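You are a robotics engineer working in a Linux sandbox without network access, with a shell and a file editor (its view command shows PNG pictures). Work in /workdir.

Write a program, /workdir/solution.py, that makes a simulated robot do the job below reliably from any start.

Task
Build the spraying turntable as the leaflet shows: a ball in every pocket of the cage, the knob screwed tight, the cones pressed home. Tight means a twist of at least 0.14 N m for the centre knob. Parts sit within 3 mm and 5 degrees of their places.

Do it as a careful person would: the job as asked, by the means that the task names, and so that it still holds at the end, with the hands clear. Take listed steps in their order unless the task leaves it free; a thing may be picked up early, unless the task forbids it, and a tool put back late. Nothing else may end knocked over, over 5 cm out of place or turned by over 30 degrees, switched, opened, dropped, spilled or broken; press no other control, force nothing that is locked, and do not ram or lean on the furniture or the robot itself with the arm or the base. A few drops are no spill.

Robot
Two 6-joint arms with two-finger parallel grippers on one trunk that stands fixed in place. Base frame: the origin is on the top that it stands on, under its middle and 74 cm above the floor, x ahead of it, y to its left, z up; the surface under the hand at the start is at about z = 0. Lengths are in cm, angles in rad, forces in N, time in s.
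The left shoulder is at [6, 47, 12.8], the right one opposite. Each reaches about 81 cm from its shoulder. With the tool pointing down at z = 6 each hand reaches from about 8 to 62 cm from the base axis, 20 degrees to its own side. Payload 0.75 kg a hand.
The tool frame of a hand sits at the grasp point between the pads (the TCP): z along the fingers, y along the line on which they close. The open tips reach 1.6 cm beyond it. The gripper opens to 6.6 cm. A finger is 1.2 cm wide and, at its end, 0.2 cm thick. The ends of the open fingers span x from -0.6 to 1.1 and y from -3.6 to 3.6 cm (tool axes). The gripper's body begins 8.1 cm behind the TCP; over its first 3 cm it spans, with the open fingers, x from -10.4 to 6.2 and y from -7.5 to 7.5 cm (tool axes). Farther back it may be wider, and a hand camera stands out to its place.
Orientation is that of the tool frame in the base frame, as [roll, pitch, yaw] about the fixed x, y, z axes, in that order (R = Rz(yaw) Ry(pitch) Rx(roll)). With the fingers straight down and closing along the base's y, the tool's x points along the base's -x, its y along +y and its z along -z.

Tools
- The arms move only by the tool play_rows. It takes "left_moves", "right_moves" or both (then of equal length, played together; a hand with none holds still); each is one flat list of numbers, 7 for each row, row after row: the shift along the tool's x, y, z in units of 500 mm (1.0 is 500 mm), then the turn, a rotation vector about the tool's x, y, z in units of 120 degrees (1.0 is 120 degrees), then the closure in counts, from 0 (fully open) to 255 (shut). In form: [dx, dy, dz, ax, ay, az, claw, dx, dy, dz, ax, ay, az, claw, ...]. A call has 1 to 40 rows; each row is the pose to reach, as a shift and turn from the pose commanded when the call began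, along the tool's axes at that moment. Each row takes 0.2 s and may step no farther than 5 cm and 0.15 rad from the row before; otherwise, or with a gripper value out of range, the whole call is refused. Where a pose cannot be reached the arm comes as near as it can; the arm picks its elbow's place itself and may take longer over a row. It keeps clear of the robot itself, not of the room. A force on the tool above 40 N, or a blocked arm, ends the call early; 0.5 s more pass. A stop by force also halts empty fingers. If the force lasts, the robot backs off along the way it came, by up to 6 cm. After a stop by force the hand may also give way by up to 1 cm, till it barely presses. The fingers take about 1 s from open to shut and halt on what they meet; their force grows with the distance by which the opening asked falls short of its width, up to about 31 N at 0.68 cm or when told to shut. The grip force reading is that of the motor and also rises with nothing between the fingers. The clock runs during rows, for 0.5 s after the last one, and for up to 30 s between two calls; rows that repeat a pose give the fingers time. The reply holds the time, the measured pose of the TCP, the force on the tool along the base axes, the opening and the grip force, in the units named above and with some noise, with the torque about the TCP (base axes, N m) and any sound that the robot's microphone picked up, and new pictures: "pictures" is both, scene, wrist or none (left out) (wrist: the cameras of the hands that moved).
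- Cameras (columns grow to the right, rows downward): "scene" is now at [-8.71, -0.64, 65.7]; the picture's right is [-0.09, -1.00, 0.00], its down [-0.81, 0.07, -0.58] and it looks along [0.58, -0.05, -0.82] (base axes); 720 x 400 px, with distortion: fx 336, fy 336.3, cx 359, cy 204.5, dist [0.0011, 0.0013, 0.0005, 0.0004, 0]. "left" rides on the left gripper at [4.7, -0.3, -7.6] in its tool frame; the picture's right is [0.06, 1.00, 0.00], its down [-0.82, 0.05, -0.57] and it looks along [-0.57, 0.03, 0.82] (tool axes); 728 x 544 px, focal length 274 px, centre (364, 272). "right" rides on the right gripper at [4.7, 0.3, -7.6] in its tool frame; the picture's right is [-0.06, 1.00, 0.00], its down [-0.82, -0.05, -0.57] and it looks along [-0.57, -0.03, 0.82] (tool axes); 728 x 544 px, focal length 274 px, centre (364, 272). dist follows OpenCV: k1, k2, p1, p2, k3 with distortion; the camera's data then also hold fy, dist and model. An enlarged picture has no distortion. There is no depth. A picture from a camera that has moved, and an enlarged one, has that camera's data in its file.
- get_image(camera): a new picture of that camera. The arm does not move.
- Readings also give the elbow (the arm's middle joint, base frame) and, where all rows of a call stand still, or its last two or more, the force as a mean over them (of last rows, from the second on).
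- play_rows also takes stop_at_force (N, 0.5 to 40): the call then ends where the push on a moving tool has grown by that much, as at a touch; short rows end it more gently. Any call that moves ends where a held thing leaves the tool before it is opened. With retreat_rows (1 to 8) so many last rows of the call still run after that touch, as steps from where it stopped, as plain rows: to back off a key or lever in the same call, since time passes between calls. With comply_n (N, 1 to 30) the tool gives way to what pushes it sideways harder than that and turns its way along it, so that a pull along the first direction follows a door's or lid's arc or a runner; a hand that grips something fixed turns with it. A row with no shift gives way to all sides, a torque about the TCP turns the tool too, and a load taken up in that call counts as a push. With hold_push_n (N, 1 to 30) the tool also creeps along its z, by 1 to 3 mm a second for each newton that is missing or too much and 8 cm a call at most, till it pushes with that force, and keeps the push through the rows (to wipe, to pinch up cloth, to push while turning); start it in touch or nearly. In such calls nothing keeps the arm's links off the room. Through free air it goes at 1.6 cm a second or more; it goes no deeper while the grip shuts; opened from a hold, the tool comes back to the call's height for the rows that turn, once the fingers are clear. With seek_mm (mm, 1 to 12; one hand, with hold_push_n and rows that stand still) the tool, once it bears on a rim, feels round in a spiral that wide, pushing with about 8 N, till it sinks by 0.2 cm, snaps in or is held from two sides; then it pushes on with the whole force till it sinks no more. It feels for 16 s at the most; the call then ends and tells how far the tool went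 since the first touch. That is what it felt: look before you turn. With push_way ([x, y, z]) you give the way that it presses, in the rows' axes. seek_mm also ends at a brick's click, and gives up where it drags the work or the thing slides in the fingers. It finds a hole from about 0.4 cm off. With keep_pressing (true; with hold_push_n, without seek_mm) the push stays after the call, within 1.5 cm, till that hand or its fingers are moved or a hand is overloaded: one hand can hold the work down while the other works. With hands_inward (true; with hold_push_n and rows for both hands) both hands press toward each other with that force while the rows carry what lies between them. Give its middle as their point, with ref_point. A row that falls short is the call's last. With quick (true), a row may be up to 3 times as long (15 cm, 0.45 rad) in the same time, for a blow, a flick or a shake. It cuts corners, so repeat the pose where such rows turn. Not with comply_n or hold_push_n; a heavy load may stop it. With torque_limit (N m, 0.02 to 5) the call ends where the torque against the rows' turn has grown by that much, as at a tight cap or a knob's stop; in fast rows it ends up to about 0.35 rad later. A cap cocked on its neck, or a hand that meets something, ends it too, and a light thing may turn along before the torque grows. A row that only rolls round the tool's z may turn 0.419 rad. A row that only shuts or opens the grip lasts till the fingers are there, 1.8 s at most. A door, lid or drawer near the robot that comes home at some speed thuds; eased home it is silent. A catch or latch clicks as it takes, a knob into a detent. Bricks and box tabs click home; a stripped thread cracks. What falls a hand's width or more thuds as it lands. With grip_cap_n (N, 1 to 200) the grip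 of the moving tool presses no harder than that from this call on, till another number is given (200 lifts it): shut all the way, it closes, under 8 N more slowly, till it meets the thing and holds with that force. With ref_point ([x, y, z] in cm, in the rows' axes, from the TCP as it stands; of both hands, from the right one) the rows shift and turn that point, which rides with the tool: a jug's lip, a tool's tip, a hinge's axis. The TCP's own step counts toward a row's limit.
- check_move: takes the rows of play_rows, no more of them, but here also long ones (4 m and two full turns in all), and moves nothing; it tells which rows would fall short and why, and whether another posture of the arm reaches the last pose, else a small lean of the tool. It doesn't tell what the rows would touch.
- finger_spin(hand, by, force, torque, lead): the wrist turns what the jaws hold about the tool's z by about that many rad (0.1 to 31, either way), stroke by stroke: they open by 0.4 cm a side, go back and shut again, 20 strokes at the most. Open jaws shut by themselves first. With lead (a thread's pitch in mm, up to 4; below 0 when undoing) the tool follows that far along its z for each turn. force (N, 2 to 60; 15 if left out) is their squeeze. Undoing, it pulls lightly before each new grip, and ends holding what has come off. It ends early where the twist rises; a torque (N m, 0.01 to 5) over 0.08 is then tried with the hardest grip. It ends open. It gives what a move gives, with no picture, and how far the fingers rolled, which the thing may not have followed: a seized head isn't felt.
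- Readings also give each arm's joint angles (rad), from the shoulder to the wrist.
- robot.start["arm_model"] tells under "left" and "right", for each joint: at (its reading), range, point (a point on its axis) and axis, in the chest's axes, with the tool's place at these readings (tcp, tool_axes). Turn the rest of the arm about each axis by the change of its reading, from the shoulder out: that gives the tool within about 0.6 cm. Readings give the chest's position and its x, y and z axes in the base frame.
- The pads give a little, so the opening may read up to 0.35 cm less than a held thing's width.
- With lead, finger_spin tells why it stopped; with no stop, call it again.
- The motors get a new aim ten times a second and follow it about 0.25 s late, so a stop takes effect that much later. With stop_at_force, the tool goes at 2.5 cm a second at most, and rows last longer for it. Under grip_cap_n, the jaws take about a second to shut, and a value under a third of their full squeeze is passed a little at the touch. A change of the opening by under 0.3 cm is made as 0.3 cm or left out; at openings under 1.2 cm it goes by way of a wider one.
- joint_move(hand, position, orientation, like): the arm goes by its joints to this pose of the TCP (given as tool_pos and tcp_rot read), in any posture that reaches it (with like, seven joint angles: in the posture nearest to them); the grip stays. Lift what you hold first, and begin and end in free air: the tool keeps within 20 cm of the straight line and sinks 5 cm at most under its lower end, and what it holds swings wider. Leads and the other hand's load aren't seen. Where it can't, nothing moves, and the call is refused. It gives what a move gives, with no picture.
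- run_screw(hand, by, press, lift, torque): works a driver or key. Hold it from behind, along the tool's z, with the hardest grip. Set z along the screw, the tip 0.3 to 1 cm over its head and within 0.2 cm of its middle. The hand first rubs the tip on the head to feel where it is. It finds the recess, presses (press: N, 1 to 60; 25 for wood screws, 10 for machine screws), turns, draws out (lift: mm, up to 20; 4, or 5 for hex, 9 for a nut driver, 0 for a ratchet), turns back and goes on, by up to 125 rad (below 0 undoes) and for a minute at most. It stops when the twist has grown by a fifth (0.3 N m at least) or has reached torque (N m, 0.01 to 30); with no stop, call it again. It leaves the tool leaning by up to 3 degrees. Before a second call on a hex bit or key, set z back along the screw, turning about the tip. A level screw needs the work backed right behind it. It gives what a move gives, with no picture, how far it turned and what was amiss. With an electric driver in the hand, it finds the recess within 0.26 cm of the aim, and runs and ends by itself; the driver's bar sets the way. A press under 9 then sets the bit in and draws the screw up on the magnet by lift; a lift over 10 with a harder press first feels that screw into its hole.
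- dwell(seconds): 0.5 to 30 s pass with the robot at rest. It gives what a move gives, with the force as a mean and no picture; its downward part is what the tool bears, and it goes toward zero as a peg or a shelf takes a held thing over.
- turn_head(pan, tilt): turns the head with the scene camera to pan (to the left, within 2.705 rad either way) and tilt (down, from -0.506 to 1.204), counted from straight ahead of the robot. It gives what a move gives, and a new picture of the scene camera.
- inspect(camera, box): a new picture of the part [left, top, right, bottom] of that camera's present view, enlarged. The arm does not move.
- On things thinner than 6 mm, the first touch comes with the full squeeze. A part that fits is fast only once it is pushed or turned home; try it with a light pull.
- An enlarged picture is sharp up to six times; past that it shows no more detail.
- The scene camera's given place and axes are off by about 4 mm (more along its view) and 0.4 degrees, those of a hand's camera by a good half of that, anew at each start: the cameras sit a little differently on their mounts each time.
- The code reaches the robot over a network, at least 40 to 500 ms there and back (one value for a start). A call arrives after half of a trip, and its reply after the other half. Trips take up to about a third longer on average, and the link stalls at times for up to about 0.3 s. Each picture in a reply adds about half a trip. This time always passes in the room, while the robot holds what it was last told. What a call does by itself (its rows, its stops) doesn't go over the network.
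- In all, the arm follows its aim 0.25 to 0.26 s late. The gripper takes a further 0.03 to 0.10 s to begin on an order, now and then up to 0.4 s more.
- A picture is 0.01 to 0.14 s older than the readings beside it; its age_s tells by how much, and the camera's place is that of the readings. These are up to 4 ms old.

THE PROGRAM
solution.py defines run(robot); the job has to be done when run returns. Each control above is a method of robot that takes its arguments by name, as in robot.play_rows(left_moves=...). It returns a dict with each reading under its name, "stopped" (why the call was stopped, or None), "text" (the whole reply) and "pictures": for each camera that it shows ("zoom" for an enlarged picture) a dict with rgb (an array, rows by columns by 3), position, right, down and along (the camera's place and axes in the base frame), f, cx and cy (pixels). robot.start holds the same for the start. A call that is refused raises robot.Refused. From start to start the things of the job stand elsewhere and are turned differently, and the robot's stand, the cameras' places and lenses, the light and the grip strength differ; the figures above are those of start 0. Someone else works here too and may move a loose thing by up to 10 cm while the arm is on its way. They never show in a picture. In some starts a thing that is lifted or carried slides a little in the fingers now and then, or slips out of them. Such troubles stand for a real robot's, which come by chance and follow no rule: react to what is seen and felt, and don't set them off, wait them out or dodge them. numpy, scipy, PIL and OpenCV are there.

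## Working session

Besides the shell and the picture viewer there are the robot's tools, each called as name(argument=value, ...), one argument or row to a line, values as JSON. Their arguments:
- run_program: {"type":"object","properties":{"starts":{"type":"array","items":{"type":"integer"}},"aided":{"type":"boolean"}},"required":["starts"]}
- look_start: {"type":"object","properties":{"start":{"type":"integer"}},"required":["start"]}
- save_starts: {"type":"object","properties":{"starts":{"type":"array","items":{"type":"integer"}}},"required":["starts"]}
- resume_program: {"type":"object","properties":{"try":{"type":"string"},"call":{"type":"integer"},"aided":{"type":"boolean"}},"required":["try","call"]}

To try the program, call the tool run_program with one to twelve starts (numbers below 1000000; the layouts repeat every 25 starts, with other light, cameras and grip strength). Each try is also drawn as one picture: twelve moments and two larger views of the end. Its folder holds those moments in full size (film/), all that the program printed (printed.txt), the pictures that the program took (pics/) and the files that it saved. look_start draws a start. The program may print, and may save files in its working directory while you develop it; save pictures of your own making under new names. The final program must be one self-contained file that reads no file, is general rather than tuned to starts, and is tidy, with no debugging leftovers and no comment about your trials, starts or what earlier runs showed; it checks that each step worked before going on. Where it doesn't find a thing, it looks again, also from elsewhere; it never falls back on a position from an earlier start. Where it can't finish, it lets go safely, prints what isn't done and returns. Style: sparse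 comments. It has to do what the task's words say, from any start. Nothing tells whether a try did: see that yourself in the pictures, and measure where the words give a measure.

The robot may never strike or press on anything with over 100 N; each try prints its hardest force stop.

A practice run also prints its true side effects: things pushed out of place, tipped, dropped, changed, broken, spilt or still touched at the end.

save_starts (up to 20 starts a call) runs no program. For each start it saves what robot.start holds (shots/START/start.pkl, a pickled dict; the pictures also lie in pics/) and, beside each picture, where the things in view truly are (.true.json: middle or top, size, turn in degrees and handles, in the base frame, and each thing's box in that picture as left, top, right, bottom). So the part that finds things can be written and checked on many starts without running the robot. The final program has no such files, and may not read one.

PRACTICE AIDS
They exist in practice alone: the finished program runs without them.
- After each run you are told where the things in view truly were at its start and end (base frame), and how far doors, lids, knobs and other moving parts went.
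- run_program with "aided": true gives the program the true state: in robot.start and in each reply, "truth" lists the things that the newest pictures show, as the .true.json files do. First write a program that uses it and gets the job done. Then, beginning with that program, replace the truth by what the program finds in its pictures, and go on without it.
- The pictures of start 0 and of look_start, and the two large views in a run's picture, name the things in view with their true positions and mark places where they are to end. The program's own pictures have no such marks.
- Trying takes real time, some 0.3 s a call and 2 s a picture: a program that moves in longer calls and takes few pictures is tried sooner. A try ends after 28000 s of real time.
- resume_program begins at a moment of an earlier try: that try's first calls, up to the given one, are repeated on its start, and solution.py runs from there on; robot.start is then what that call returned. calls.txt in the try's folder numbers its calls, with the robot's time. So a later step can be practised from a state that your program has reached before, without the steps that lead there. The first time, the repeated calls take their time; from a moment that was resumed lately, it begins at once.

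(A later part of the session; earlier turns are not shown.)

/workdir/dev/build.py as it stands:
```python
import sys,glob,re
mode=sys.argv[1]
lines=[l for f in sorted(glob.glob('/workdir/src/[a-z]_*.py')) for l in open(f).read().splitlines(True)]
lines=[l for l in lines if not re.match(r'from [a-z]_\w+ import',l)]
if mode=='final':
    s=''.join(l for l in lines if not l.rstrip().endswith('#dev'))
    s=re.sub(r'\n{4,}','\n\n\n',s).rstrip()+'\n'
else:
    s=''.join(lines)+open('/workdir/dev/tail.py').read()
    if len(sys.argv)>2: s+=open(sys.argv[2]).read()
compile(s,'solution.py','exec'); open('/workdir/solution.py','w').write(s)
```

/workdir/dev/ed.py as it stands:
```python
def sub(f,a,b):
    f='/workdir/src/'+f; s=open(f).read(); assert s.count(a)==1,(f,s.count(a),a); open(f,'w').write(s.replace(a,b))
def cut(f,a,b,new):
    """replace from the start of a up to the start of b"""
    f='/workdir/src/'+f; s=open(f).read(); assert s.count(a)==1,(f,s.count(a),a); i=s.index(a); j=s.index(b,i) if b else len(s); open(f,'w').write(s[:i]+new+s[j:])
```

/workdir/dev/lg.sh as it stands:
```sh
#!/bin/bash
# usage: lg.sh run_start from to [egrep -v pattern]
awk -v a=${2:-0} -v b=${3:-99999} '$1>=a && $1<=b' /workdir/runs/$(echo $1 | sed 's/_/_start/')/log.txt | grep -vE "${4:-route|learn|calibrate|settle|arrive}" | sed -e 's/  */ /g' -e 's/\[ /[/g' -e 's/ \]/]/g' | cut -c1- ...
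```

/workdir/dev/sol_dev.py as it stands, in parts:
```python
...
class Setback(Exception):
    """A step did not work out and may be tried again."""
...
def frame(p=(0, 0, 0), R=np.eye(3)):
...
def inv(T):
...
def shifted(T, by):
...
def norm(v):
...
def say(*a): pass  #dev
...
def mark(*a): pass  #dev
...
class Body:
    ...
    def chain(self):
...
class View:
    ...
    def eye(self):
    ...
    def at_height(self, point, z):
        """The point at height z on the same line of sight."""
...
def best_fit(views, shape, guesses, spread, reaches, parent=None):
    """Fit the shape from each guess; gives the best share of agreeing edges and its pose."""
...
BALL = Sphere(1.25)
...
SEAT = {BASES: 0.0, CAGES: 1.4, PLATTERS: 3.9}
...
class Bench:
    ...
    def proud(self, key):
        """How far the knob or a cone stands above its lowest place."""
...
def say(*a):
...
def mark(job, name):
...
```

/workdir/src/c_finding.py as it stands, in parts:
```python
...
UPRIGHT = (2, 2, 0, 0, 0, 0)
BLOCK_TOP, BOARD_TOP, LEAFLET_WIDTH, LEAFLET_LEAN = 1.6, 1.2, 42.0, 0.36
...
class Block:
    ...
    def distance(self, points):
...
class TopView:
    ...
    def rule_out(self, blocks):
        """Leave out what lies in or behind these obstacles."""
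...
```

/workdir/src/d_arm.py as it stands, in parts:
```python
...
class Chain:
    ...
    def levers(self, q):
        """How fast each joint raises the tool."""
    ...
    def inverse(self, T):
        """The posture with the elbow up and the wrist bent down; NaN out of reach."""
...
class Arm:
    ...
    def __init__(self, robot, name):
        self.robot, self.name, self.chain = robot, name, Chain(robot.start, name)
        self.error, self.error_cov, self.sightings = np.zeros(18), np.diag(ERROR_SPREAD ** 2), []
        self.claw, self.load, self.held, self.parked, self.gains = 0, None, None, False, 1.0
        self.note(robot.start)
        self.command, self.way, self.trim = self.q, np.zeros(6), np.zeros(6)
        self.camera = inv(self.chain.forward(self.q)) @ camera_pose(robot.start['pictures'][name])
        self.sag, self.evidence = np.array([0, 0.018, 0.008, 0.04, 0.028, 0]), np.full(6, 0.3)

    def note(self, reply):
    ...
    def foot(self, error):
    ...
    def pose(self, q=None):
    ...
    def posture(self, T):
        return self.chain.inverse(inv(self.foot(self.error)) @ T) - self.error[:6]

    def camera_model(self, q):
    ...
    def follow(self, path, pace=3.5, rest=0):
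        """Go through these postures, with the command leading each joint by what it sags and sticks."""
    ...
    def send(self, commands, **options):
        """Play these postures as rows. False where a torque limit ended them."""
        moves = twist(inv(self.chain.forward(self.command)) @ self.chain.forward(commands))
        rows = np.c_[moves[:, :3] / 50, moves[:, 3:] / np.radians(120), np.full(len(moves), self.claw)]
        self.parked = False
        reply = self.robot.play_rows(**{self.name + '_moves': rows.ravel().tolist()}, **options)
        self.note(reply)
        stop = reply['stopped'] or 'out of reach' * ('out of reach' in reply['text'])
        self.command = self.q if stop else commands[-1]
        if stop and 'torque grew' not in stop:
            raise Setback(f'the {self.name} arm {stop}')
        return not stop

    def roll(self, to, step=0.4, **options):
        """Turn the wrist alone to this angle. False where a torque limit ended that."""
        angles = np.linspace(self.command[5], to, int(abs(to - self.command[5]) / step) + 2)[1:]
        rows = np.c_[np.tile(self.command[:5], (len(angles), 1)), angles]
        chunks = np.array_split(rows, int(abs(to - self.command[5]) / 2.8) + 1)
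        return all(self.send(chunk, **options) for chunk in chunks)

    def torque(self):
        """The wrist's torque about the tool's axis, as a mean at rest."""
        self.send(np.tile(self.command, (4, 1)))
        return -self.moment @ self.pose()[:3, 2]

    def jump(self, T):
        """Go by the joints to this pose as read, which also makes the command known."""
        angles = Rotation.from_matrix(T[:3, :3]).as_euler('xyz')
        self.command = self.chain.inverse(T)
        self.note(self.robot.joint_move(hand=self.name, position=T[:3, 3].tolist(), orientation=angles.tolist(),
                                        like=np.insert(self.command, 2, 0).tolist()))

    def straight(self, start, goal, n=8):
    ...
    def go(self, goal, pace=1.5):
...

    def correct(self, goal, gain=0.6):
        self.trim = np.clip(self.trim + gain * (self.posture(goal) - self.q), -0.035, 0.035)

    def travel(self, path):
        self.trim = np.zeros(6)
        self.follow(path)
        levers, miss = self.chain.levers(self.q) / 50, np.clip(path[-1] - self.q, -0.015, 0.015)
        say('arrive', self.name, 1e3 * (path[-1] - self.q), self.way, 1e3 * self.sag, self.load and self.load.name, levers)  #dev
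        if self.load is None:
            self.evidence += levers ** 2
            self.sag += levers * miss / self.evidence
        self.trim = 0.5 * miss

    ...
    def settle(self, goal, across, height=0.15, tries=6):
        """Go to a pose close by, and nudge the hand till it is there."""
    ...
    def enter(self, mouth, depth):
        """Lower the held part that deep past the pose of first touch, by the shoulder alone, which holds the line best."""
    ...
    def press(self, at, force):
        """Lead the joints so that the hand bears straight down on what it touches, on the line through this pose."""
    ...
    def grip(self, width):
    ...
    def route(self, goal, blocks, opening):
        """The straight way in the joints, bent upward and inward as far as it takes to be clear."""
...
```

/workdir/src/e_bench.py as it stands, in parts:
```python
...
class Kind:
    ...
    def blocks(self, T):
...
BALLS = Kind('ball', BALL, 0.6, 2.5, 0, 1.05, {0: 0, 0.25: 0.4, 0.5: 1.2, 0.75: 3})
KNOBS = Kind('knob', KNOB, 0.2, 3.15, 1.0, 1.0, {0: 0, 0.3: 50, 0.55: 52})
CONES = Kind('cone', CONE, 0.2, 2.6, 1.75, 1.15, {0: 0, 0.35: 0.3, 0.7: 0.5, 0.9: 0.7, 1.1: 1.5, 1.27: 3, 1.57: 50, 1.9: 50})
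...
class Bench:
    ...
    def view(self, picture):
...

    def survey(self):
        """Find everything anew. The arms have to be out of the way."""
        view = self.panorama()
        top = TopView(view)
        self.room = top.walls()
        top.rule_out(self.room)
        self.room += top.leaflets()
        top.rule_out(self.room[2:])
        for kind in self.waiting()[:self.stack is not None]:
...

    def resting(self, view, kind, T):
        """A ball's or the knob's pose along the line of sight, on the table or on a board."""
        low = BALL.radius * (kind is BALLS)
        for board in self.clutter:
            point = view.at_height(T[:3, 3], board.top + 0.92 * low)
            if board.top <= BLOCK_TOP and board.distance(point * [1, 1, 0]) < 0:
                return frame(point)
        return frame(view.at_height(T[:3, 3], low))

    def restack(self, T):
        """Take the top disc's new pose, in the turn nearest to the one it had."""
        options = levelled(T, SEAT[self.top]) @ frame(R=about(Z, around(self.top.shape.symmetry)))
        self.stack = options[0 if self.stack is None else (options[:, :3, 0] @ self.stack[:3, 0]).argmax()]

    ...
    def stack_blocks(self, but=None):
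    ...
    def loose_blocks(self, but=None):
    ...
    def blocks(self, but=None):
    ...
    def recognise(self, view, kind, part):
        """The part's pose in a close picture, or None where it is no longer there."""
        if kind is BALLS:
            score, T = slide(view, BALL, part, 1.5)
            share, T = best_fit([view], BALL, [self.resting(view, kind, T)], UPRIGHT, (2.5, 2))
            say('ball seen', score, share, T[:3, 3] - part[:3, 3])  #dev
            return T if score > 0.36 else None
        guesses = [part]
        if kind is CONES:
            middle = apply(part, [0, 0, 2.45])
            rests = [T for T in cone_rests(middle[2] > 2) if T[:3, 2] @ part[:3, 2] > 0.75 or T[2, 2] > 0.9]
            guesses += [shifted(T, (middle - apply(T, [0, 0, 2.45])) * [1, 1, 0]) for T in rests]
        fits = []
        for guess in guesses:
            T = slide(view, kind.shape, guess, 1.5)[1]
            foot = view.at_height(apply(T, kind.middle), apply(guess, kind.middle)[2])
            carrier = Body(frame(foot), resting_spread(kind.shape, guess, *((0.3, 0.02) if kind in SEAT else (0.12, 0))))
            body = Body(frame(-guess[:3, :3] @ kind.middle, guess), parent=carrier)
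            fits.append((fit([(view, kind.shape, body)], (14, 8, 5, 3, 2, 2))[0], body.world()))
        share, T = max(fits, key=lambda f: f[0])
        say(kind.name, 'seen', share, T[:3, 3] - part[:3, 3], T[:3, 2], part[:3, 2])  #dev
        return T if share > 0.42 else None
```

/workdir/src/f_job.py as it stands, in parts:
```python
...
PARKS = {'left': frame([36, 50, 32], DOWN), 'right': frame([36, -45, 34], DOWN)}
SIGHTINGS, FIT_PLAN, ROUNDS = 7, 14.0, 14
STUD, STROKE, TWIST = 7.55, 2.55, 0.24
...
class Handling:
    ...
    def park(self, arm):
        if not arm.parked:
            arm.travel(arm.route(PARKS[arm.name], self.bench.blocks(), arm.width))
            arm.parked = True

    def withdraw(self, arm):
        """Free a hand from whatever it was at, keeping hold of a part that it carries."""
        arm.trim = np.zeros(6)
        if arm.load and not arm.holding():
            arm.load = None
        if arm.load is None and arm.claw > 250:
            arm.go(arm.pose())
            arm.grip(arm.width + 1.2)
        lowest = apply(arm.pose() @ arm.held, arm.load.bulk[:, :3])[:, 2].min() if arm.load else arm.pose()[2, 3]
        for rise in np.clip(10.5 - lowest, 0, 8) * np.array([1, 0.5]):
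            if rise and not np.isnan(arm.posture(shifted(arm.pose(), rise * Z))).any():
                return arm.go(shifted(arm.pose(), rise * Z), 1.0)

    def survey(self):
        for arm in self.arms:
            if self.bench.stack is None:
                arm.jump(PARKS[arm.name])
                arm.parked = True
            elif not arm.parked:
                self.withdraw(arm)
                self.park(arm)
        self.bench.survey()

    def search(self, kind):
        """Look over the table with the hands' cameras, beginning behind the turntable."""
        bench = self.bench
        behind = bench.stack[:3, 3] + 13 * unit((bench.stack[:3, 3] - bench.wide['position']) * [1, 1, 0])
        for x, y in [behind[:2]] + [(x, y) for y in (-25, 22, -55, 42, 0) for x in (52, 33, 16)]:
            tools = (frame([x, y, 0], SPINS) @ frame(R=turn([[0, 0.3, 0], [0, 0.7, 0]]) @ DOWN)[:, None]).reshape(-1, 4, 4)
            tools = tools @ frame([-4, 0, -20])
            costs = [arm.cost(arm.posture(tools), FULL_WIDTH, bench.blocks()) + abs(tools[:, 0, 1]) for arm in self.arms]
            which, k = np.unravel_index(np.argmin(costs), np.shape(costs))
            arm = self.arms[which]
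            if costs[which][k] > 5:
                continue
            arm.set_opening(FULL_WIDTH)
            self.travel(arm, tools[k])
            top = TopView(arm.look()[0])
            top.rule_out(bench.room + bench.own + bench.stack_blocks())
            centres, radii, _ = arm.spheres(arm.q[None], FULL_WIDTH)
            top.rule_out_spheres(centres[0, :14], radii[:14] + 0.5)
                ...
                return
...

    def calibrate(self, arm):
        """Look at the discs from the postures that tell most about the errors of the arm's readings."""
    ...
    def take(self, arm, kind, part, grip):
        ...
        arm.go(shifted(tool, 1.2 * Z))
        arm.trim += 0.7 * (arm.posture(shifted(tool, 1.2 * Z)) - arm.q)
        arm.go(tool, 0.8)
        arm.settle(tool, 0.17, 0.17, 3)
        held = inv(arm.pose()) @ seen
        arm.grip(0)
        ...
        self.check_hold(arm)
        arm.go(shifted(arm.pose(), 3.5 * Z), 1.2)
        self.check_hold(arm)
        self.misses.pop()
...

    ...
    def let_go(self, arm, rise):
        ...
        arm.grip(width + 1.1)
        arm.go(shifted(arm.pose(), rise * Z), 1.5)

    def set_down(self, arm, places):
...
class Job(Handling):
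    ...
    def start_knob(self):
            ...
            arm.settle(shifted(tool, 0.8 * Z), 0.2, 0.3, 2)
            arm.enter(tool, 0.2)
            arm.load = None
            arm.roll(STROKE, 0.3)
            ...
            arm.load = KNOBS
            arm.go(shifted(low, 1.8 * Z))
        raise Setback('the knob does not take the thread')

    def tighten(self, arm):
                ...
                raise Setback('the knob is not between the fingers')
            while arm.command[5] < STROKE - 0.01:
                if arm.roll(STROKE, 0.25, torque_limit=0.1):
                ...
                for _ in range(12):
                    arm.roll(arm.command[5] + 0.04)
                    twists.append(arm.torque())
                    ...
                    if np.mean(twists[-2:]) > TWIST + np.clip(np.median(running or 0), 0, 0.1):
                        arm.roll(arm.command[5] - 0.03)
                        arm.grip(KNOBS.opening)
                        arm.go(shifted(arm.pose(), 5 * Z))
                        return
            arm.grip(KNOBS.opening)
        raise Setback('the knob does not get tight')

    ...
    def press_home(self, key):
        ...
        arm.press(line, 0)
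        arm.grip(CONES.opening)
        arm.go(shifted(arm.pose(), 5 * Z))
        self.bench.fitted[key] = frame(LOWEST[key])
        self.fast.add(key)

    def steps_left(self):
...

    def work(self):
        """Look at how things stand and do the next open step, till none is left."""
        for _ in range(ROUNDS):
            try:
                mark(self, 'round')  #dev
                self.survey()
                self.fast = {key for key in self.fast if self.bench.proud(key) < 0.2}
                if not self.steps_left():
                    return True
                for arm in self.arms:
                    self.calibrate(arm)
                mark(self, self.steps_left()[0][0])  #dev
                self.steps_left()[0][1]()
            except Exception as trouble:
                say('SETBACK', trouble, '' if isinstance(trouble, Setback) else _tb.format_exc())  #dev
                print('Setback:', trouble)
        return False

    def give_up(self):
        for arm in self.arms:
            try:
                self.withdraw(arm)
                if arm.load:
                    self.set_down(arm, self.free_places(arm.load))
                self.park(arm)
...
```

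View /workdir/dev/m1.png

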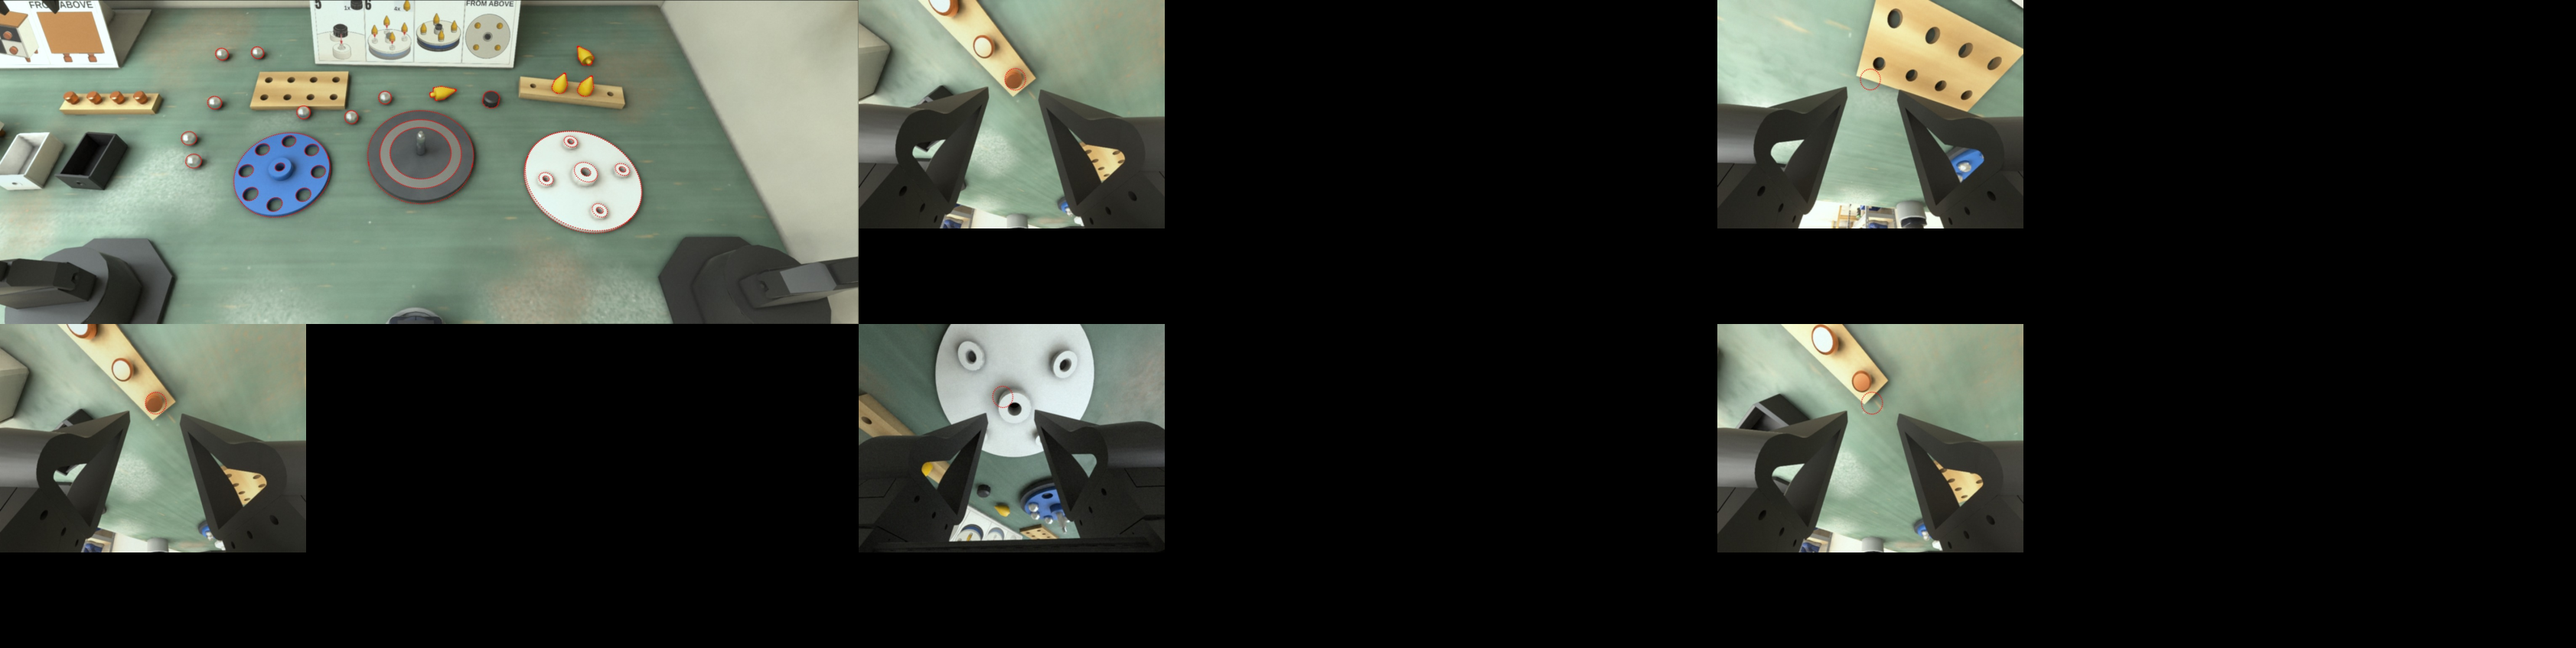

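```bash
cd /workdir && cat > /tmp/e1.py <<'E'
import sys; sys.path.insert(0,'/workdir/dev')
from ed import sub,cut
A,B,C,F='src/d_arm.py','src/e_bench.py','src/c_finding.py','src/f_job.py'
sub(A,"""        self.claw, self.load, self.held, self.parked, self.gains = 0, None, None, False, 1.0
""","""        self.claw, self.load, self.held, self.gains = 0, None, None, 1.0
        self.parked, self.command_known = False, False
""")
sub(A,"""        return self.chain.inverse(inv(self.foot(self.error)) @ T) - self.error[:6]
""","""        return (self.chain.inverse(inv(self.foot(self.error)) @ T) - self.error[:6] + np.pi) % (2 * np.pi) - np.pi
""")
sub(A,"""        self.command = self.q if stop else commands[-1]
""","""        self.command, self.command_known = (self.q, False) if stop else (commands[-1], self.command_known)
""")
cut(A,"    def roll(self","    def torque(self",'''    def wrist(self):
        return self.command[5] * self.chain.signs[5]

    def roll(self, to, step=0.4, **options):
        """Turn the wrist alone to this angle about the tool's z. False where a torque limit ended that."""
        span = abs(to - self.wrist())
        angles = np.linspace(self.wrist(), to, int(span / step) + 2)[1:] * self.chain.signs[5]
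        rows = np.c_[np.tile(self.command[:5], (len(angles), 1)), angles]
        return all(self.send(chunk, **options) for chunk in np.array_split(rows, int(span / 2.8) + 1))

''')
sub(A,"""        self.command = self.chain.inverse(T)
        self.note(self.robot.joint_move(hand=self.name, position=T[:3, 3].tolist(), orientation=angles.tolist(),
                                        like=np.insert(self.command, 2, 0).tolist()))
""","""        q = self.chain.inverse(T)
        self.note(self.robot.joint_move(hand=self.name, position=T[:3, 3].tolist(), orientation=angles.tolist(),
                                        like=np.insert(q, 2, 0).tolist()))
        self.command, self.command_known = q, True
""")
sub(A,"""    def correct(self""",'''    def rise(self, height, pace=1.5):
        """Go straight up, or by the shoulder alone where the arm is too stretched for that."""
        goal = shifted(self.pose(), height * Z)
        if self.posture(goal)[2] > 0.2:
            return self.go(goal, pace)
        self.follow(self.q + np.eye(6)[1:2] * height / self.chain.levers(self.q)[1], pace)

    def correct(self''')
sub(A,"        if self.load is None:\n            self.evidence","        if self.load is None and self.command_known:\n            self.evidence")

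sub(F,"""            arm.travel(arm.route(PARKS[arm.name], self.bench.blocks(), arm.width))
            arm.parked = True
""","""            if arm.sightings or arm.command_known:
                self.withdraw(arm)
                arm.travel(arm.route(PARKS[arm.name], self.bench.blocks(), arm.width))
            if not arm.command_known:
                arm.jump(PARKS[arm.name])
            arm.parked = True
""")
cut(F,"        for rise in np.clip(10.5","    def survey(self)","""        if lowest < 10:
            arm.rise(min(10.5 - lowest, 8), 1.0)

""")
cut(F,"            if self.bench.stack is None:\n                arm.jump","        self.bench.survey()","            self.park(arm)\n")
sub(F,"""            top.rule_out(bench.room + bench.own + bench.stack_blocks())
""","""            boxes = [b for b in bench.clutter if b.top > BOARD_TOP and kind is not CONES]
            top.rule_out(bench.room + bench.own + boxes + bench.stack_blocks() + bench.loose_blocks())
""")
sub(F,"""        arm.trim += 0.7 * (arm.posture(shifted(tool, 1.2 * Z)) - arm.q)
        arm.go(tool, 0.8)
        arm.settle(tool, 0.17, 0.17, 3)
""","""        arm.correct(shifted(tool, 1.2 * Z), 0.7)
        arm.go(tool, 0.8)
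        if not arm.settle(tool, 0.17, 0.17, 3) and not arm.settle(tool, 0.4, 0.35, 3):
            raise Setback(f'the fingers do not get round the {kind.name}')
""")
sub(F,"        arm.go(shifted(arm.pose(), 3.5 * Z), 1.2)\n","        arm.rise(3.5, 1.2)\n")
sub(F,"        arm.go(shifted(arm.pose(), rise * Z), 1.5)\n","        arm.rise(rise)\n")
sub(F,"""            arm.enter(tool, 0.2)
""","""            arm.enter(tool, -0.05)
            arm.press(tool, 5)
""")
sub(F,"            arm.go(shifted(low, 1.8 * Z))\n","            arm.rise(1.5)\n")
sub(F,"while arm.command[5] < STROKE","while arm.wrist() < STROKE")
sub(F,"arm.roll(arm.command[5] + 0.04)","arm.roll(arm.wrist() + 0.04)")
sub(F,"""arm.roll(arm.command[5] - 0.03)
                        arm.grip(KNOBS.opening)
                        arm.go(shifted(arm.pose(), 5 * Z))
                        return
""","""arm.roll(arm.wrist() - 0.03)
                        arm.grip(KNOBS.opening)
                        return arm.rise(5)
""")
sub(F,"""        arm.grip(CONES.opening)
        arm.go(shifted(arm.pose(), 5 * Z))
""","""        arm.grip(CONES.opening)
        arm.rise(5)
""")

cut(B,"    def resting(self","    def restack(self",'''    def resting(self, view, kind, T, earlier=None):
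        """A ball's or the knob's pose along the line of sight, on the table or on a board.

        Where the head saw it earlier, the two lines of sight should meet at that height.
        """
        low, options = BALL.radius * (kind is BALLS), []
        for board in [None] + [b for b in self.clutter if b.top <= BLOCK_TOP]:
            point = view.at_height(T[:3, 3], board.top + 0.92 * low if board else low)
            doubt = max(board.distance(point * [1, 1, 0]), -1) if board else 0
            if earlier is not None:
                doubt += min(norm(self.view(self.wide).at_height(earlier[:3, 3], point[2]) - point), 2.5)
            options.append((doubt, point))
        return frame(min(options, key=lambda o: o[0])[1])

''')
sub(B,"""            share, T = best_fit([view], BALL, [self.resting(view, kind, T)], UPRIGHT, (2.5, 2))
""","""            share, T = best_fit([view], BALL, [self.resting(view, kind, T, part)], UPRIGHT, (2.5, 2))
""")
sub(B,"return T if score > 0.36 else None","return T if score > 0.43 else None")
E
python3 /tmp/e1.py && cat dev/ed.py && sed -n 15,60p src/f_job.py
```

```text
Traceback (most recent call last):
  File "/tmp/e1.py", line 4, in <module>
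    sub(A,"""        self.claw, self.load, self.held, self.parked, self.gains = 0, None, None, False, 1.0
    ~~~^^^^^^^^^^^^^^^^^^^^^^^^^^^^^^^^^^^^^^^^^^^^^^^^^^^^^^^^^^^^^^^^^^^^^^^^^^^^^^^^^^^^^^^^^^^^^^^^^^
  File "/workdir/dev/ed.py", line 2, in sub
    f='/workdir/src/'+f; s=open(f).read(); assert s.count(a)==1,(f,s.count(a),a); open(f,'w').write(s.replace(a,b))
                           ~~~~^^^
FileNotFoundError: [Errno 2] No such file or directory: '/workdir/src/src/d_arm.py'
```

```bash
cd /workdir && sed -i "s#'src/#'#g; s/if arm.sightings or arm.command_known:/if self.bench.stack is not None:/" /tmp/e1.py && python3 /tmp/e1.py && sed -n 15,58p src/f_job.py
```

```text
class Handling:
    """Calibrating the arms, choosing grips, and taking parts up and setting them down."""

    def __init__(self, robot):
        self.robot, self.bench = robot, Bench(robot)
        self.arms, self.misses = [Arm(robot, name) for name in PARKS], []

    def travel(self, arm, goal, but=None):
        for other in self.arms:
            if other is not arm:
                self.park(other)
        opening = FULL_WIDTH * (1 - arm.claw / 255) if arm.load is None else arm.load.width
        arm.travel(arm.route(goal, self.bench.blocks(but), opening))

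    def park(self, arm):
        if not arm.parked:
            if self.bench.stack is not None:
                self.withdraw(arm)
                arm.travel(arm.route(PARKS[arm.name], self.bench.blocks(), arm.width))
            if not arm.command_known:
                arm.jump(PARKS[arm.name])
            arm.parked = True

    def withdraw(self, arm):
        """Free a hand from whatever it was at, keeping hold of a part that it carries."""
        arm.trim = np.zeros(6)
        if arm.load and not arm.holding():
            arm.load = None
        if arm.load is None and arm.claw > 250:
            arm.go(arm.pose())
            arm.grip(arm.width + 1.2)
        lowest = apply(arm.pose() @ arm.held, arm.load.bulk[:, :3])[:, 2].min() if arm.load else arm.pose()[2, 3]
        if lowest < 10:
            arm.rise(min(10.5 - lowest, 8), 1.0)

    def survey(self):
        for arm in self.arms:
            self.park(arm)
        self.bench.survey()

    def search(self, kind):
        """Look over the table with the hands' cameras, beginning behind the turntable."""
        bench = self.bench
        behind = bench.stack[:3, 3] + 13 * unit((bench.stack[:3, 3] - bench.wide['position']) * [1, 1, 0])
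```

```bash
cd /workdir && cat > /tmp/e2.py <<'E'
import sys; sys.path.insert(0,'/workdir/dev')
from ed import sub,cut
F='f_job.py'
cut(F,"    def work(self)","    def give_up(self)",'''    def work(self):
        """Look at how things stand and do the next open step, till none is left or no more headway is made."""
        furthest, idle = (), 0
        while idle < PATIENCE:
            idle += 1
            try:
                mark(self, 'round')  #dev
                self.survey()
                self.fast = {key for key in self.fast if self.bench.proud(key) < 0.2}
                if not self.steps_left():
                    return True
                headway = SEAT[self.bench.top], len(self.bench.fitted), len(self.fast)
                if headway > furthest:
                    furthest, idle = headway, 0
                for arm in self.arms:
                    self.calibrate(arm)
                mark(self, self.steps_left()[0][0])  #dev
                self.steps_left()[0][1]()
            except Exception as trouble:
                say('SETBACK', trouble, '' if isinstance(trouble, Setback) else _tb.format_exc())  #dev
                print('Setback:', trouble)
        return False

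''')
sub(F,"SIGHTINGS, FIT_PLAN, ROUNDS = 7, 14.0, 14","SIGHTINGS, FIT_PLAN, PATIENCE = 7, 14.0, 3")
E
python3 /tmp/e2.py && python3 dev/build.py dev
```

```text
(no output)
```

run_program(
  starts=[2,6,9,15,21,24],
  aided=true,
)

```text
start 2: the program ran to its end; ended at 727 s after 500 calls; force stops 0; side effects: none; picture: runs/031_start2/film.png
truly, at the start (base frame, cm): ball cage middle [26.1, 16.8, 1.2], turned -95.0 degrees; turntable platter middle [28.0, -47.2, 1.4], turned 123.0 degrees; steel ball middle [51.1, 30.9, 1.3], turned -31.0 degrees; steel ball middle [45.1, -1.1, 1.3], turned 66.0 degrees; steel ball middle [39.8, 2.5, 1.3], turned -106.0 degrees; steel ball middle [38.5, 25.8, 1.3], turned 171.0 degrees; steel ball middle [51.1, -0.8, 1.3], turned 3.0 degrees; steel ball middle [46.9, 6.9, 2.5], turned -49.0 degrees; steel ball middle [55.3, 21.2, 1.3], turned 131.0 degrees; steel ball middle [47.5, -14.7, 1.3], turned -74.0 degrees; centre knob middle [29.2, -27.4, 0.9], turned -76.0 degrees; paint cone middle [47.1, -24.1, 3.3], turned -88.0 degrees; paint cone middle [15.9, -20.5, 1.3], turned 161.0 degrees; paint cone middle [49.1, -7.0, 1.3], turned 162.0 degrees; ball board middle [47.5, 13.0, 0.6], turned -90.0 degrees; turntable base middle [32.0, -11.0, 3.8], turned -90.0 degrees
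truly, at the end (base frame, cm): ball cage middle [32.0, -10.9, 2.6], turned -74.0 degrees; turntable platter middle [31.9, -10.9, 5.3], turned 138.0 degrees; steel ball middle [37.5, -13.9, 2.7], turned -74.0 degrees; steel ball middle [33.9, -17.1, 2.7], turned 80.0 degrees; steel ball middle [26.4, -7.7, 2.7], turned -3.0 degrees; steel ball middle [30.3, -4.7, 2.7], turned -66.0 degrees; steel ball middle [25.9, -12.6, 2.7], turned 102.0 degrees; centre knob middle [32.0, -10.9, 7.6], turned 124.0 degrees; paint cone middle [38.7, -10.6, 7.6], turned -87.0 degrees; paint cone middle [31.6, -4.1, 7.6], turned -14.0 degrees; paint cone middle [25.1, -11.2, 7.6], turned -136.0 degrees; paint cone middle [32.2, -17.7, 7.6], turned -30.0 degrees; copper knob middle [44.0, 52.3, 2.2], turned 90.0 degrees; copper knob middle [44.0, 47.8, 2.2], turned 90.0 degrees; black mini drawer middle [30.1, 46.6, 2.2], turned -95.0 degrees; copper knob middle [44.0, 56.8, 2.2], turned 90.0 degrees
The turntable is built.

start 6: the program ran to its end; ended at 846 s after 566 calls; force stops 0; side effects: none; picture: runs/031_start6/film.png
truly, at the start (base frame, cm): ball cage middle [12.0, 24.4, 1.2], turned -140.0 degrees; turntable platter middle [32.3, -23.2, 1.4], turned 3.0 degrees; steel ball middle [56.4, 24.9, 1.3], turned 83.0 degrees; steel ball middle [39.8, 38.0, 1.3], turned 37.0 degrees; steel ball middle [46.4, 11.0, 1.3], turned 75.0 degrees; steel ball middle [44.7, 27.0, 2.5], turned 7.0 degrees; steel ball middle [48.5, 38.2, 1.3], turned -129.0 degrees; steel ball middle [30.4, 17.4, 1.3], turned -24.0 degrees; steel ball middle [36.6, 12.0, 1.3], turned -27.0 degrees; steel ball middle [46.4, -1.0, 1.3], turned -138.0 degrees; centre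 knob middle [48.6, -11.0, 0.9], turned -122.0 degrees; paint cone middle [60.8, -28.4, 1.3], turned 25.0 degrees; paint cone middle [49.8, 4.2, 1.3], turned 130.0 degrees; paint cone middle [53.4, -30.8, 1.1], turned 87.0 degrees; turntable base middle [32.0, -1.0, 3.8], turned -90.0 degrees; copper knob middle [44.0, 53.3, 2.2], turned 90.0 degrees
truly, at the end (base frame, cm): ball cage middle [32.0, -1.0, 2.6], turned 166.0 degrees; turntable platter middle [32.0, -1.0, 5.3], turned 78.0 degrees; centre knob middle [32.0, -1.0, 7.6], turned 39.0 degrees; paint cone middle [26.3, -4.7, 7.6], turned -176.0 degrees; paint cone middle [28.3, 4.7, 7.6], turned -148.0 degrees; paint cone middle [35.7, -6.7, 7.6], turned -27.0 degrees; paint cone middle [37.8, 2.6, 7.6], turned -13.0 degrees; copper knob middle [44.0, 53.3, 2.2], turned 90.0 degrees; copper knob middle [44.0, 57.8, 2.2], turned 90.0 degrees; black mini drawer middle [30.1, 56.6, 2.2], turned -95.0 degrees; copper knob middle [44.0, 62.3, 2.2], turned 90.0 degrees; knob block middle [44.0, 60.0, 0.8], turned -90.0 degrees; copper knob middle [44.0, 66.8, 2.2], turned 90.0 degrees; white mini drawer middle [30.2, 68.2, 2.2], turned -88.0 degrees; cone block middle [48.0, -26.0, 0.8], turned -90.0 degrees; ball board middle [45.8, 24.4, 0.6], turned -95.0 degrees
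Setback: the right hand does not see the discs where the head does
solution.py:1354: RuntimeWarning: invalid value encountered in arccos
  say('plan', kind.name, plan[0], plan[1].name, plan[2][:3, 3], 'lean', np.arccos(-plan[3][2, 2]), plan[4] is not None and plan[4][:3, 3])  #dev
The turntable is built.

start 9: the program ran to its end; ended at 786 s after 509 calls; force stops 0; side effects: none; picture: runs/031_start9/film.png
truly, at the start (base frame, cm): ball cage middle [26.2, 29.6, 1.2], turned -81.0 degrees; turntable platter middle [20.3, -28.3, 1.4], turned -177.0 degrees; steel ball middle [38.6, 17.6, 1.3], turned 179.0 degrees; steel ball middle [50.6, 25.1, 2.5], turned -53.0 degrees; steel ball middle [60.5, 27.7, 1.3], turned 155.0 degrees; steel ball middle [47.5, 8.6, 1.3], turned -115.0 degrees; steel ball middle [46.1, 2.1, 1.3], turned -126.0 degrees; steel ball middle [16.3, 10.2, 1.3], turned -165.0 degrees; steel ball middle [44.4, 36.5, 1.3], turned 144.0 degrees; steel ball middle [55.2, 33.0, 1.3], turned -117.0 degrees; centre knob middle [40.4, -14.4, 0.9], turned 107.0 degrees; paint cone middle [39.5, -29.9, 1.3], turned -118.0 degrees; paint cone middle [47.2, -9.2, 1.3], turned -36.0 degrees; paint cone middle [61.9, -37.2, 1.3], turned 110.0 degrees; paint cone middle [63.0, -29.1, 1.1], turned -140.0 degrees; turntable base middle [32.0, -1.0, 3.8], turned -90.0 degrees
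truly, at the end (base frame, cm): ball cage middle [32.0, -0.9, 2.6], turned -76.0 degrees; turntable platter middle [32.0, -0.9, 5.3], turned 118.0 degrees; steel ball middle [37.5, -4.2, 2.7], turned -170.0 degrees; steel ball middle [28.6, -6.4, 2.7], turned -117.0 degrees; steel ball middle [30.5, 5.3, 2.7], turned -177.0 degrees; steel ball middle [33.5, -7.1, 2.7], turned -9.0 degrees; steel ball middle [35.4, 4.5, 2.7], turned -120.0 degrees; centre knob middle [32.0, -1.0, 7.6], turned -46.0 degrees; paint cone middle [30.0, -7.4, 7.6], turned 120.0 degrees; paint cone middle [34.0, 5.6, 7.6], turned 163.0 degrees; paint cone middle [38.5, -3.0, 7.6], turned -42.0 degrees; paint cone middle [25.5, 1.1, 7.6], turned -150.0 degrees; copper knob middle [44.0, 53.3, 2.2], turned 90.0 degrees; copper knob middle [44.0, 57.8, 2.2], turned 90.0 degrees; black mini drawer middle [30.2, 56.6, 2.2], turned -95.0 degrees; copper knob middle [44.0, 62.3, 2.2], turned 90.0 degrees
solution.py:1354: RuntimeWarning: invalid value encountered in arccos
  say('plan', kind.name, plan[0], plan[1].name, plan[2][:3, 3], 'lean', np.arccos(-plan[3][2, 2]), plan[4] is not None and plan[4][:3, 3])  #dev
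The turntable is built.

start 15: the program ran to its end; ended at 897 s after 637 calls; force stops 0; side effects: none; picture: runs/031_start15/film.png
truly, at the start (base frame, cm): ball cage middle [26.0, 27.8, 1.2], turned 12.0 degrees; turntable platter middle [23.9, -29.2, 1.4], turned -161.0 degrees; steel ball middle [46.6, 35.3, 1.3], turned 141.0 degrees; steel ball middle [51.2, 11.0, 1.3], turned 17.0 degrees; steel ball middle [46.7, 19.3, 2.5], turned 83.0 degrees; steel ball middle [46.3, 10.8, 1.3], turned -174.0 degrees; steel ball middle [58.0, 31.7, 1.3], turned -129.0 degrees; steel ball middle [48.8, -13.4, 1.3], turned 153.0 degrees; steel ball middle [49.2, 3.4, 1.3], turned -159.0 degrees; centre knob middle [63.6, -24.7, 0.9], turned 10.0 degrees; paint cone middle [43.6, -19.9, 3.3], turned -77.0 degrees; paint cone middle [48.5, -2.8, 1.3], turned 4.0 degrees; paint cone middle [54.8, -24.1, 1.3], turned 167.0 degrees; paint cone middle [65.9, -32.8, 1.3], turned -100.0 degrees; turntable base middle [32.0, -1.0, 3.8], turned -90.0 degrees; cone block middle [45.3, -27.2, 0.8], turned -77.0 degrees
truly, at the end (base frame, cm): ball cage middle [32.0, -1.0, 2.6], turned 41.0 degrees; turntable platter middle [32.0, -1.0, 5.3], turned 147.0 degrees; steel ball middle [27.1, -5.2, 2.7], turned 45.0 degrees; steel ball middle [31.5, -7.4, 2.7], turned -32.0 degrees; steel ball middle [25.5, -0.5, 2.7], turned 71.0 degrees; steel ball middle [36.3, -5.8, 2.7], turned 178.0 degrees; steel ball middle [38.3, -1.4, 2.7], turned -166.0 degrees; centre knob middle [32.0, -1.0, 7.6], turned -44.0 degrees; paint cone middle [33.4, -7.6, 7.6], turned -50.0 degrees; paint cone middle [30.5, 5.6, 7.6], turned -150.0 degrees; paint cone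 middle [38.6, 0.5, 7.6], turned -47.0 degrees; paint cone middle [25.3, -2.5, 7.6], turned 132.0 degrees; copper knob middle [44.0, 53.3, 2.2], turned 90.0 degrees; copper knob middle [44.0, 57.8, 2.2], turned 90.0 degrees; black mini drawer middle [30.2, 56.6, 2.2], turned -95.0 degrees; copper knob middle [44.0, 62.3, 2.2], turned 90.0 degrees
Setback: the left hand does not see the discs where the head does
Setback: the left arm stopped in row 6 (left hand): the held thing left the tool; the commanded pose is now the measured one
The turntable is built.

start 21: the program ran to its end; ended at 821 s after 525 calls; force stops 0; side effects: none; picture: runs/031_start21/film.png
truly, at the start (base frame, cm): ball cage middle [18.7, 7.7, 1.2], turned -154.0 degrees; turntable platter middle [33.5, -52.7, 1.4], turned 177.0 degrees; steel ball middle [49.1, -12.2, 1.3], turned 96.0 degrees; steel ball middle [31.4, -8.0, 1.3], turned -101.0 degrees; steel ball middle [40.7, -4.7, 1.3], turned 101.0 degrees; steel ball middle [57.0, 7.2, 1.3], turned 45.0 degrees; steel ball middle [40.0, 20.0, 1.3], turned 99.0 degrees; steel ball middle [37.7, 14.4, 1.3], turned -173.0 degrees; steel ball middle [44.7, -16.3, 1.3], turned -179.0 degrees; steel ball middle [46.2, 8.3, 2.5], turned -25.0 degrees; centre knob middle [15.3, -33.9, 0.9], turned 172.0 degrees; paint cone middle [47.8, -21.5, 1.3], turned -30.0 degrees; paint cone middle [47.7, -28.5, 1.3], turned -164.0 degrees; paint cone middle [38.5, -68.4, 1.3], turned 52.0 degrees; paint cone middle [58.1, -57.1, 1.1], turned 102.0 degrees; turntable base middle [32.0, -21.0, 3.8], turned -90.0 degrees
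truly, at the end (base frame, cm): turntable platter middle [32.0, -21.0, 5.3], turned -175.0 degrees; steel ball middle [30.6, -27.3, 2.7], turned -24.0 degrees; centre knob middle [32.0, -21.0, 7.6], turned -89.0 degrees; paint cone middle [26.8, -16.7, 7.6], turned 153.0 degrees; paint cone middle [27.6, -26.2, 7.6], turned 156.0 degrees; paint cone middle [36.4, -15.8, 7.6], turned -25.0 degrees; paint cone middle [37.2, -25.4, 7.6], turned -17.0 degrees; chest frame middle [33.7, 64.0, 5.8], turned -90.0 degrees; copper knob middle [44.0, 46.8, 2.2], turned 90.0 degrees; white mini drawer middle [30.2, 48.2, 2.2], turned -88.0 degrees; copper knob middle [44.0, 42.3, 2.2], turned 90.0 degrees; copper knob middle [44.0, 37.8, 2.2], turned 90.0 degrees; black mini drawer middle [30.2, 36.6, 2.2], turned -95.0 degrees; knob block middle [44.0, 40.0, 0.8], turned -90.0 degrees; copper knob middle [44.0, 33.3, 2.2], turned 90.0 degrees; cone block middle [48.0, -46.0, 0.8], turned -90.0 degrees
The turntable is built.

start 24: the program ran to its end; ended at 1096 s after 603 calls; force stops 1, the hardest at 40 N; side effects: none; picture: runs/031_start24/film.png
truly, at the start (base frame, cm): ball cage middle [21.8, 25.4, 1.2], turned 13.0 degrees; turntable platter middle [25.3, -35.1, 1.4], turned -95.0 degrees; steel ball middle [48.6, 4.7, 1.3], turned -163.0 degrees; steel ball middle [56.3, 25.3, 1.3], turned 6.0 degrees; steel ball middle [46.4, 28.0, 2.5], turned -113.0 degrees; steel ball middle [62.8, 27.4, 1.3], turned 34.0 degrees; steel ball middle [51.1, 21.0, 2.5], turned -52.0 degrees; steel ball middle [30.6, 39.9, 1.3], turned 79.0 degrees; steel ball middle [49.0, 14.2, 2.5], turned -132.0 degrees; steel ball middle [61.7, 34.4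, 1.3], turned -153.0 degrees; centre knob middle [49.6, -2.0, 0.9], turned 4.0 degrees; paint cone middle [48.1, -11.1, 1.3], turned 30.0 degrees; paint cone middle [41.9, -24.2, 3.3], turned -73.0 degrees; paint cone middle [17.4, -6.7, 1.3], turned 9.0 degrees; paint cone middle [62.8, -27.9, 1.3], turned -161.0 degrees; turntable base middle [32.0, -1.0, 3.8], turned -90.0 degrees
truly, at the end (base frame, cm): ball cage middle [32.0, -1.0, 2.6], turned -53.0 degrees; turntable platter middle [32.0, -1.0, 5.3], turned 5.0 degrees; centre knob middle [32.0, -1.0, 7.6], turned -143.0 degrees; paint cone middle [36.4, 4.3, 7.6], turned 86.0 degrees; paint cone middle [27.7, -6.2, 7.6], turned -67.0 degrees; paint cone middle [26.8, 3.4, 7.6], turned -155.0 degrees; paint cone middle [37.3, -5.4, 7.6], turned -40.0 degrees; copper knob middle [44.0, 53.3, 2.2], turned 90.0 degrees; copper knob middle [44.0, 57.8, 2.2], turned 90.0 degrees; black mini drawer middle [30.2, 56.6, 2.2], turned -95.0 degrees; copper knob middle [44.0, 62.3, 2.2], turned 90.0 degrees; knob block middle [44.0, 60.0, 0.8], turned -90.0 degrees; copper knob middle [44.0, 66.8, 2.2], turned 90.0 degrees; white mini drawer middle [30.2, 68.2, 2.2], turned -88.0 degrees; cone block middle [42.5, -26.7, 0.8], turned -72.0 degrees; chest frame middle [33.7, 84.0, 5.8], turned -90.0 degrees
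Setback: the left arm stopped in row 1 (left hand): the force on the tool passed its limit at 40 N (the readings are from after the stop); the commanded pose is now the measured one
Setback: the knob is not where it was
The turntable is built.
```

```bash
cd /workdir; for s in 2 6 9 15 21 24; do echo "== $s"; grep -E "SETBACK|end real|relay" runs/031_start$s/log.txt | cut -c1-150; done; W=150 dev/lg.sh 031_6 0 60 "route|learn|arrive|settle|slide|enter"; W=150 dev/lg.sh 031_15 0 45 "route|learn|arrive|settle|slide|enter"
```

```text
== 2
449 relay 89.04 0.89
500 end real 750.10
== 6
51 SETBACK the right hand does not see the discs where the head does 
445 relay 37.84 1.11
486 relay 37.70 6.82
566 end real 822.41
== 9
509 end real 762.95
== 15
35 SETBACK the left hand does not see the discs where the head does 
73 SETBACK the left arm stopped in row 6 (left hand): the held thing left the tool; the commanded pose is now the measured one 
274 relay inf 1.27
573 relay 101.24 1.31
637 end real 971.60
== 21
163 relay 21.54 1.22
191 relay inf 1.52
525 end real 771.34
== 24
47 SETBACK the left arm stopped in row 1 (left hand): the force on the tool passed its limit at 40 N (the readings are from after the stop); the comma
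262 relay inf 0.99
264 SETBACK the knob is not where it was 
274 relay inf 0.99
483 relay 18.29 1.18
559 relay 18.86 18.03
603 end real 1068.82
0 ===== round clock 0.00 real 0.01
9 disc base 0.85 [31.88 -0.88 -0.22]
9 disc cage 0.90 [11.74 24.52 0.04]
9 disc platter 0.93 [32.24 -23.22 -0.25]
10 watch 0.88 [0.22 0.04 0. 0. 0. 0.]
10 survey [32.22 -0.89 0.] {'cage': array([[12.13, 24.51, 0.]]), 'platter': array([[32.54, -23.19, 0.]]), 'ball': array([[45.03, 27.31, 2.35], [46.71,
13 calibrate left 0.95 0.08 [-3.93 -3.62 -4.46 1.29 0.64 -1.17] [0.97 1.01 1.02]
15 calibrate left 0.98 0.03 [-1.75 0.33 -2.47 -1.39 -0.18 -1.28] [0.97 1.01 1.02]
17 calibrate left 0.96 0.01 [0.81 -2.99 1.98 0.02 0.31 -0.19] [0.97 1.01 1.02]
19 calibrate left 0.96 0.00 [-0.62 0.63 -0.16 -0.08 0.1 -0.02] [0.97 1.01 1.02]
21 calibrate left 0.96 0.00 [0.21 -0. 0.34 0. 0.09 0.] [0.97 1.01 1.02]
23 calibrate left 0.92 0.00 [-0.05 0.64 -0.18 -0.1 -0.09 -0.09] [0.97 1.01 1.02]
25 calibrate left 0.91 0.00 [0.23 -0.08 -0.42 0.01 0.11 -0.02] [0.97 1.01 1.02]
29 calibrate right 0.90 0.08 [-5.65 -0.13 3.31 2.23 -0.1 0.44] [0.96 1.02 1.02]
31 calibrate right 0.95 0.02 [-0.41 4.49 2.12 -0.58 0.36 0.63] [0.96 1.02 1.02]
33 calibrate right 0.07 0.01 [0.93 -1.61 5.67 1.47 0.15 2.72] [0.96 1.02 1.02]
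35 calibrate right 0.09 0.01 [4.23 2.36 -9.43 -0.37 0.44 1.53] [0.96 1.02 1.02]
37 calibrate right 0.08 0.01 [2.42 8.45 0.13 0.67 1.04 1.91] [0.96 1.02 1.02]
39 calibrate right 0.97 0.01 [-4.03 -2.21 -0.32 -0.44 -0.11 -0.12] [0.96 1.02 1.02]
41 calibrate right 0.93 0.00 [-1.25 0.23 0.62 -0.04 0. -0.25] [0.96 1.02 1.02]
43 calibrate right 0.05 0.00 [4.42 -1.7 -3.64 0.72 -4.09 4.12] [0.96 1.02 1.02]
45 calibrate right 0.06 0.00 [2.15 -1.57 7.58 1.73 -2.23 3.17] [0.96 1.02 1.02]
47 calibrate right 0.08 0.00 [-1.41 -4.31 11.48 0.06 3.39 2.63] [0.96 1.02 1.02]
49 calibrate right 0.06 0.00 [-1.88 -1.83 7.28 0.81 1.39 5.06] [0.96 1.02 1.02]
51 calibrate right 0.07 0.00 [-1.44 -2.22 5.83 -0.58 2.22 1.49] [0.96 1.02 1.02]
51 SETBACK the right hand does not see the discs where the head does 
51 ===== round clock 86.30 real 57.02
59 disc cage 0.29 [11.67 23.85 1.4]
59 disc base 0.86 [32.2 -0.9 0.]
59 disc cage 0.89 [12.14 24.51 0.]
59 disc platter 0.93 [24.05 -25.48 0.]
60 watch 0.87 [0.16 0.04 0. 0. 0. 0.]
60 survey [32.22 -0.89 0.] {'cage': array([[12.14, 24.51, 0.]]), 'platter': array([[24.05, -25.48, 0.]]), 'ball': array([[45.03, 27.31, 2.35], [46.71,
0 ===== round clock 0.00 real 0.00
9 disc base 0.86 [31.68 -0.78 -0.01]
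9 disc cage 0.89 [25.86 28.17 0.01]
9 disc platter 0.92 [23.36 -29.02 0.03]
10 watch 0.88 [0.11 0.04 0. 0. 0. 0.]
10 survey [31.86 -0.77 0.] {'cage': array([[26.04, 28.16, 0.]]), 'platter': array([[23.54, -28.98, 0.]]), 'ball': array([[51.2 , 11.15, 1.25], [46.21,
13 calibrate left 0.96 0.08 [-0.41 1.07 -0.23 1.89 -0.76 0.7] [0.93 0.99 1.08]
15 calibrate left 0.99 0.02 [-4.04 1.16 -5.15 -0.13 -0.52 0.17] [0.93 0.99 1.08]
17 calibrate left 0.03 0.01 [-4.59 -2.6 1.7 -0.77 -0.2 1.91] [0.93 0.99 1.08]
19 calibrate left 0.05 0.01 [-5.46 1.37 3.72 -1.96 0.54 1.4] [0.93 0.99 1.08]
21 calibrate left 0.06 0.01 [-1.63 7.09 2.49 0.02 -0.04 0.72] [0.93 0.99 1.08]
23 calibrate left 0.05 0.01 [-0.84 -1.66 2.14 2.58 -0.4 2.47] [0.93 0.99 1.08]
25 calibrate left 0.04 0.01 [-4.65 4.56 3.62 -0.06 -0.75 3.26] [0.93 0.99 1.08]
27 calibrate left 0.99 0.01 [-0.9 -0.41 0.36 0.24 -0.13 -0.08] [0.93 0.99 1.08]
29 calibrate left 0.99 0.00 [1.16 -0.32 -0.55 0.04 -0.02 0.04] [0.93 0.99 1.08]
31 calibrate left 0.03 0.00 [2.39 4.12 0.73 0.01 0.05 1.09] [0.93 0.99 1.08]
33 calibrate left 0.04 0.00 [2.91 -0.02 0.49 0.1 -0.4 -2.53] [0.93 0.99 1.08]
35 calibrate left 0.04 0.00 [8.1 -1.38 6.49 0.57 -0.06 0.3] [0.93 0.99 1.08]
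35 SETBACK the left hand does not see the discs where the head does 
35 ===== round clock 53.50 real 44.13
43 disc cage 0.35 [29.21 20.61 1.4]
43 disc base 0.86 [31.85 -0.77 0.]
43 disc cage 0.90 [30.17 21.13 0.]
43 disc platter 0.91 [23.55 -28.98 0.]
44 watch 0.88 [0.1 0.02 0. 0. 0. 0.]
44 survey [31.86 -0.77 0.] {'cage': array([[30.17, 21.13, 0.]]), 'platter': array([[23.55, -28.98, 0.]]), 'ball': array([[51.2 , 11.15, 1.25], [46.21,
```

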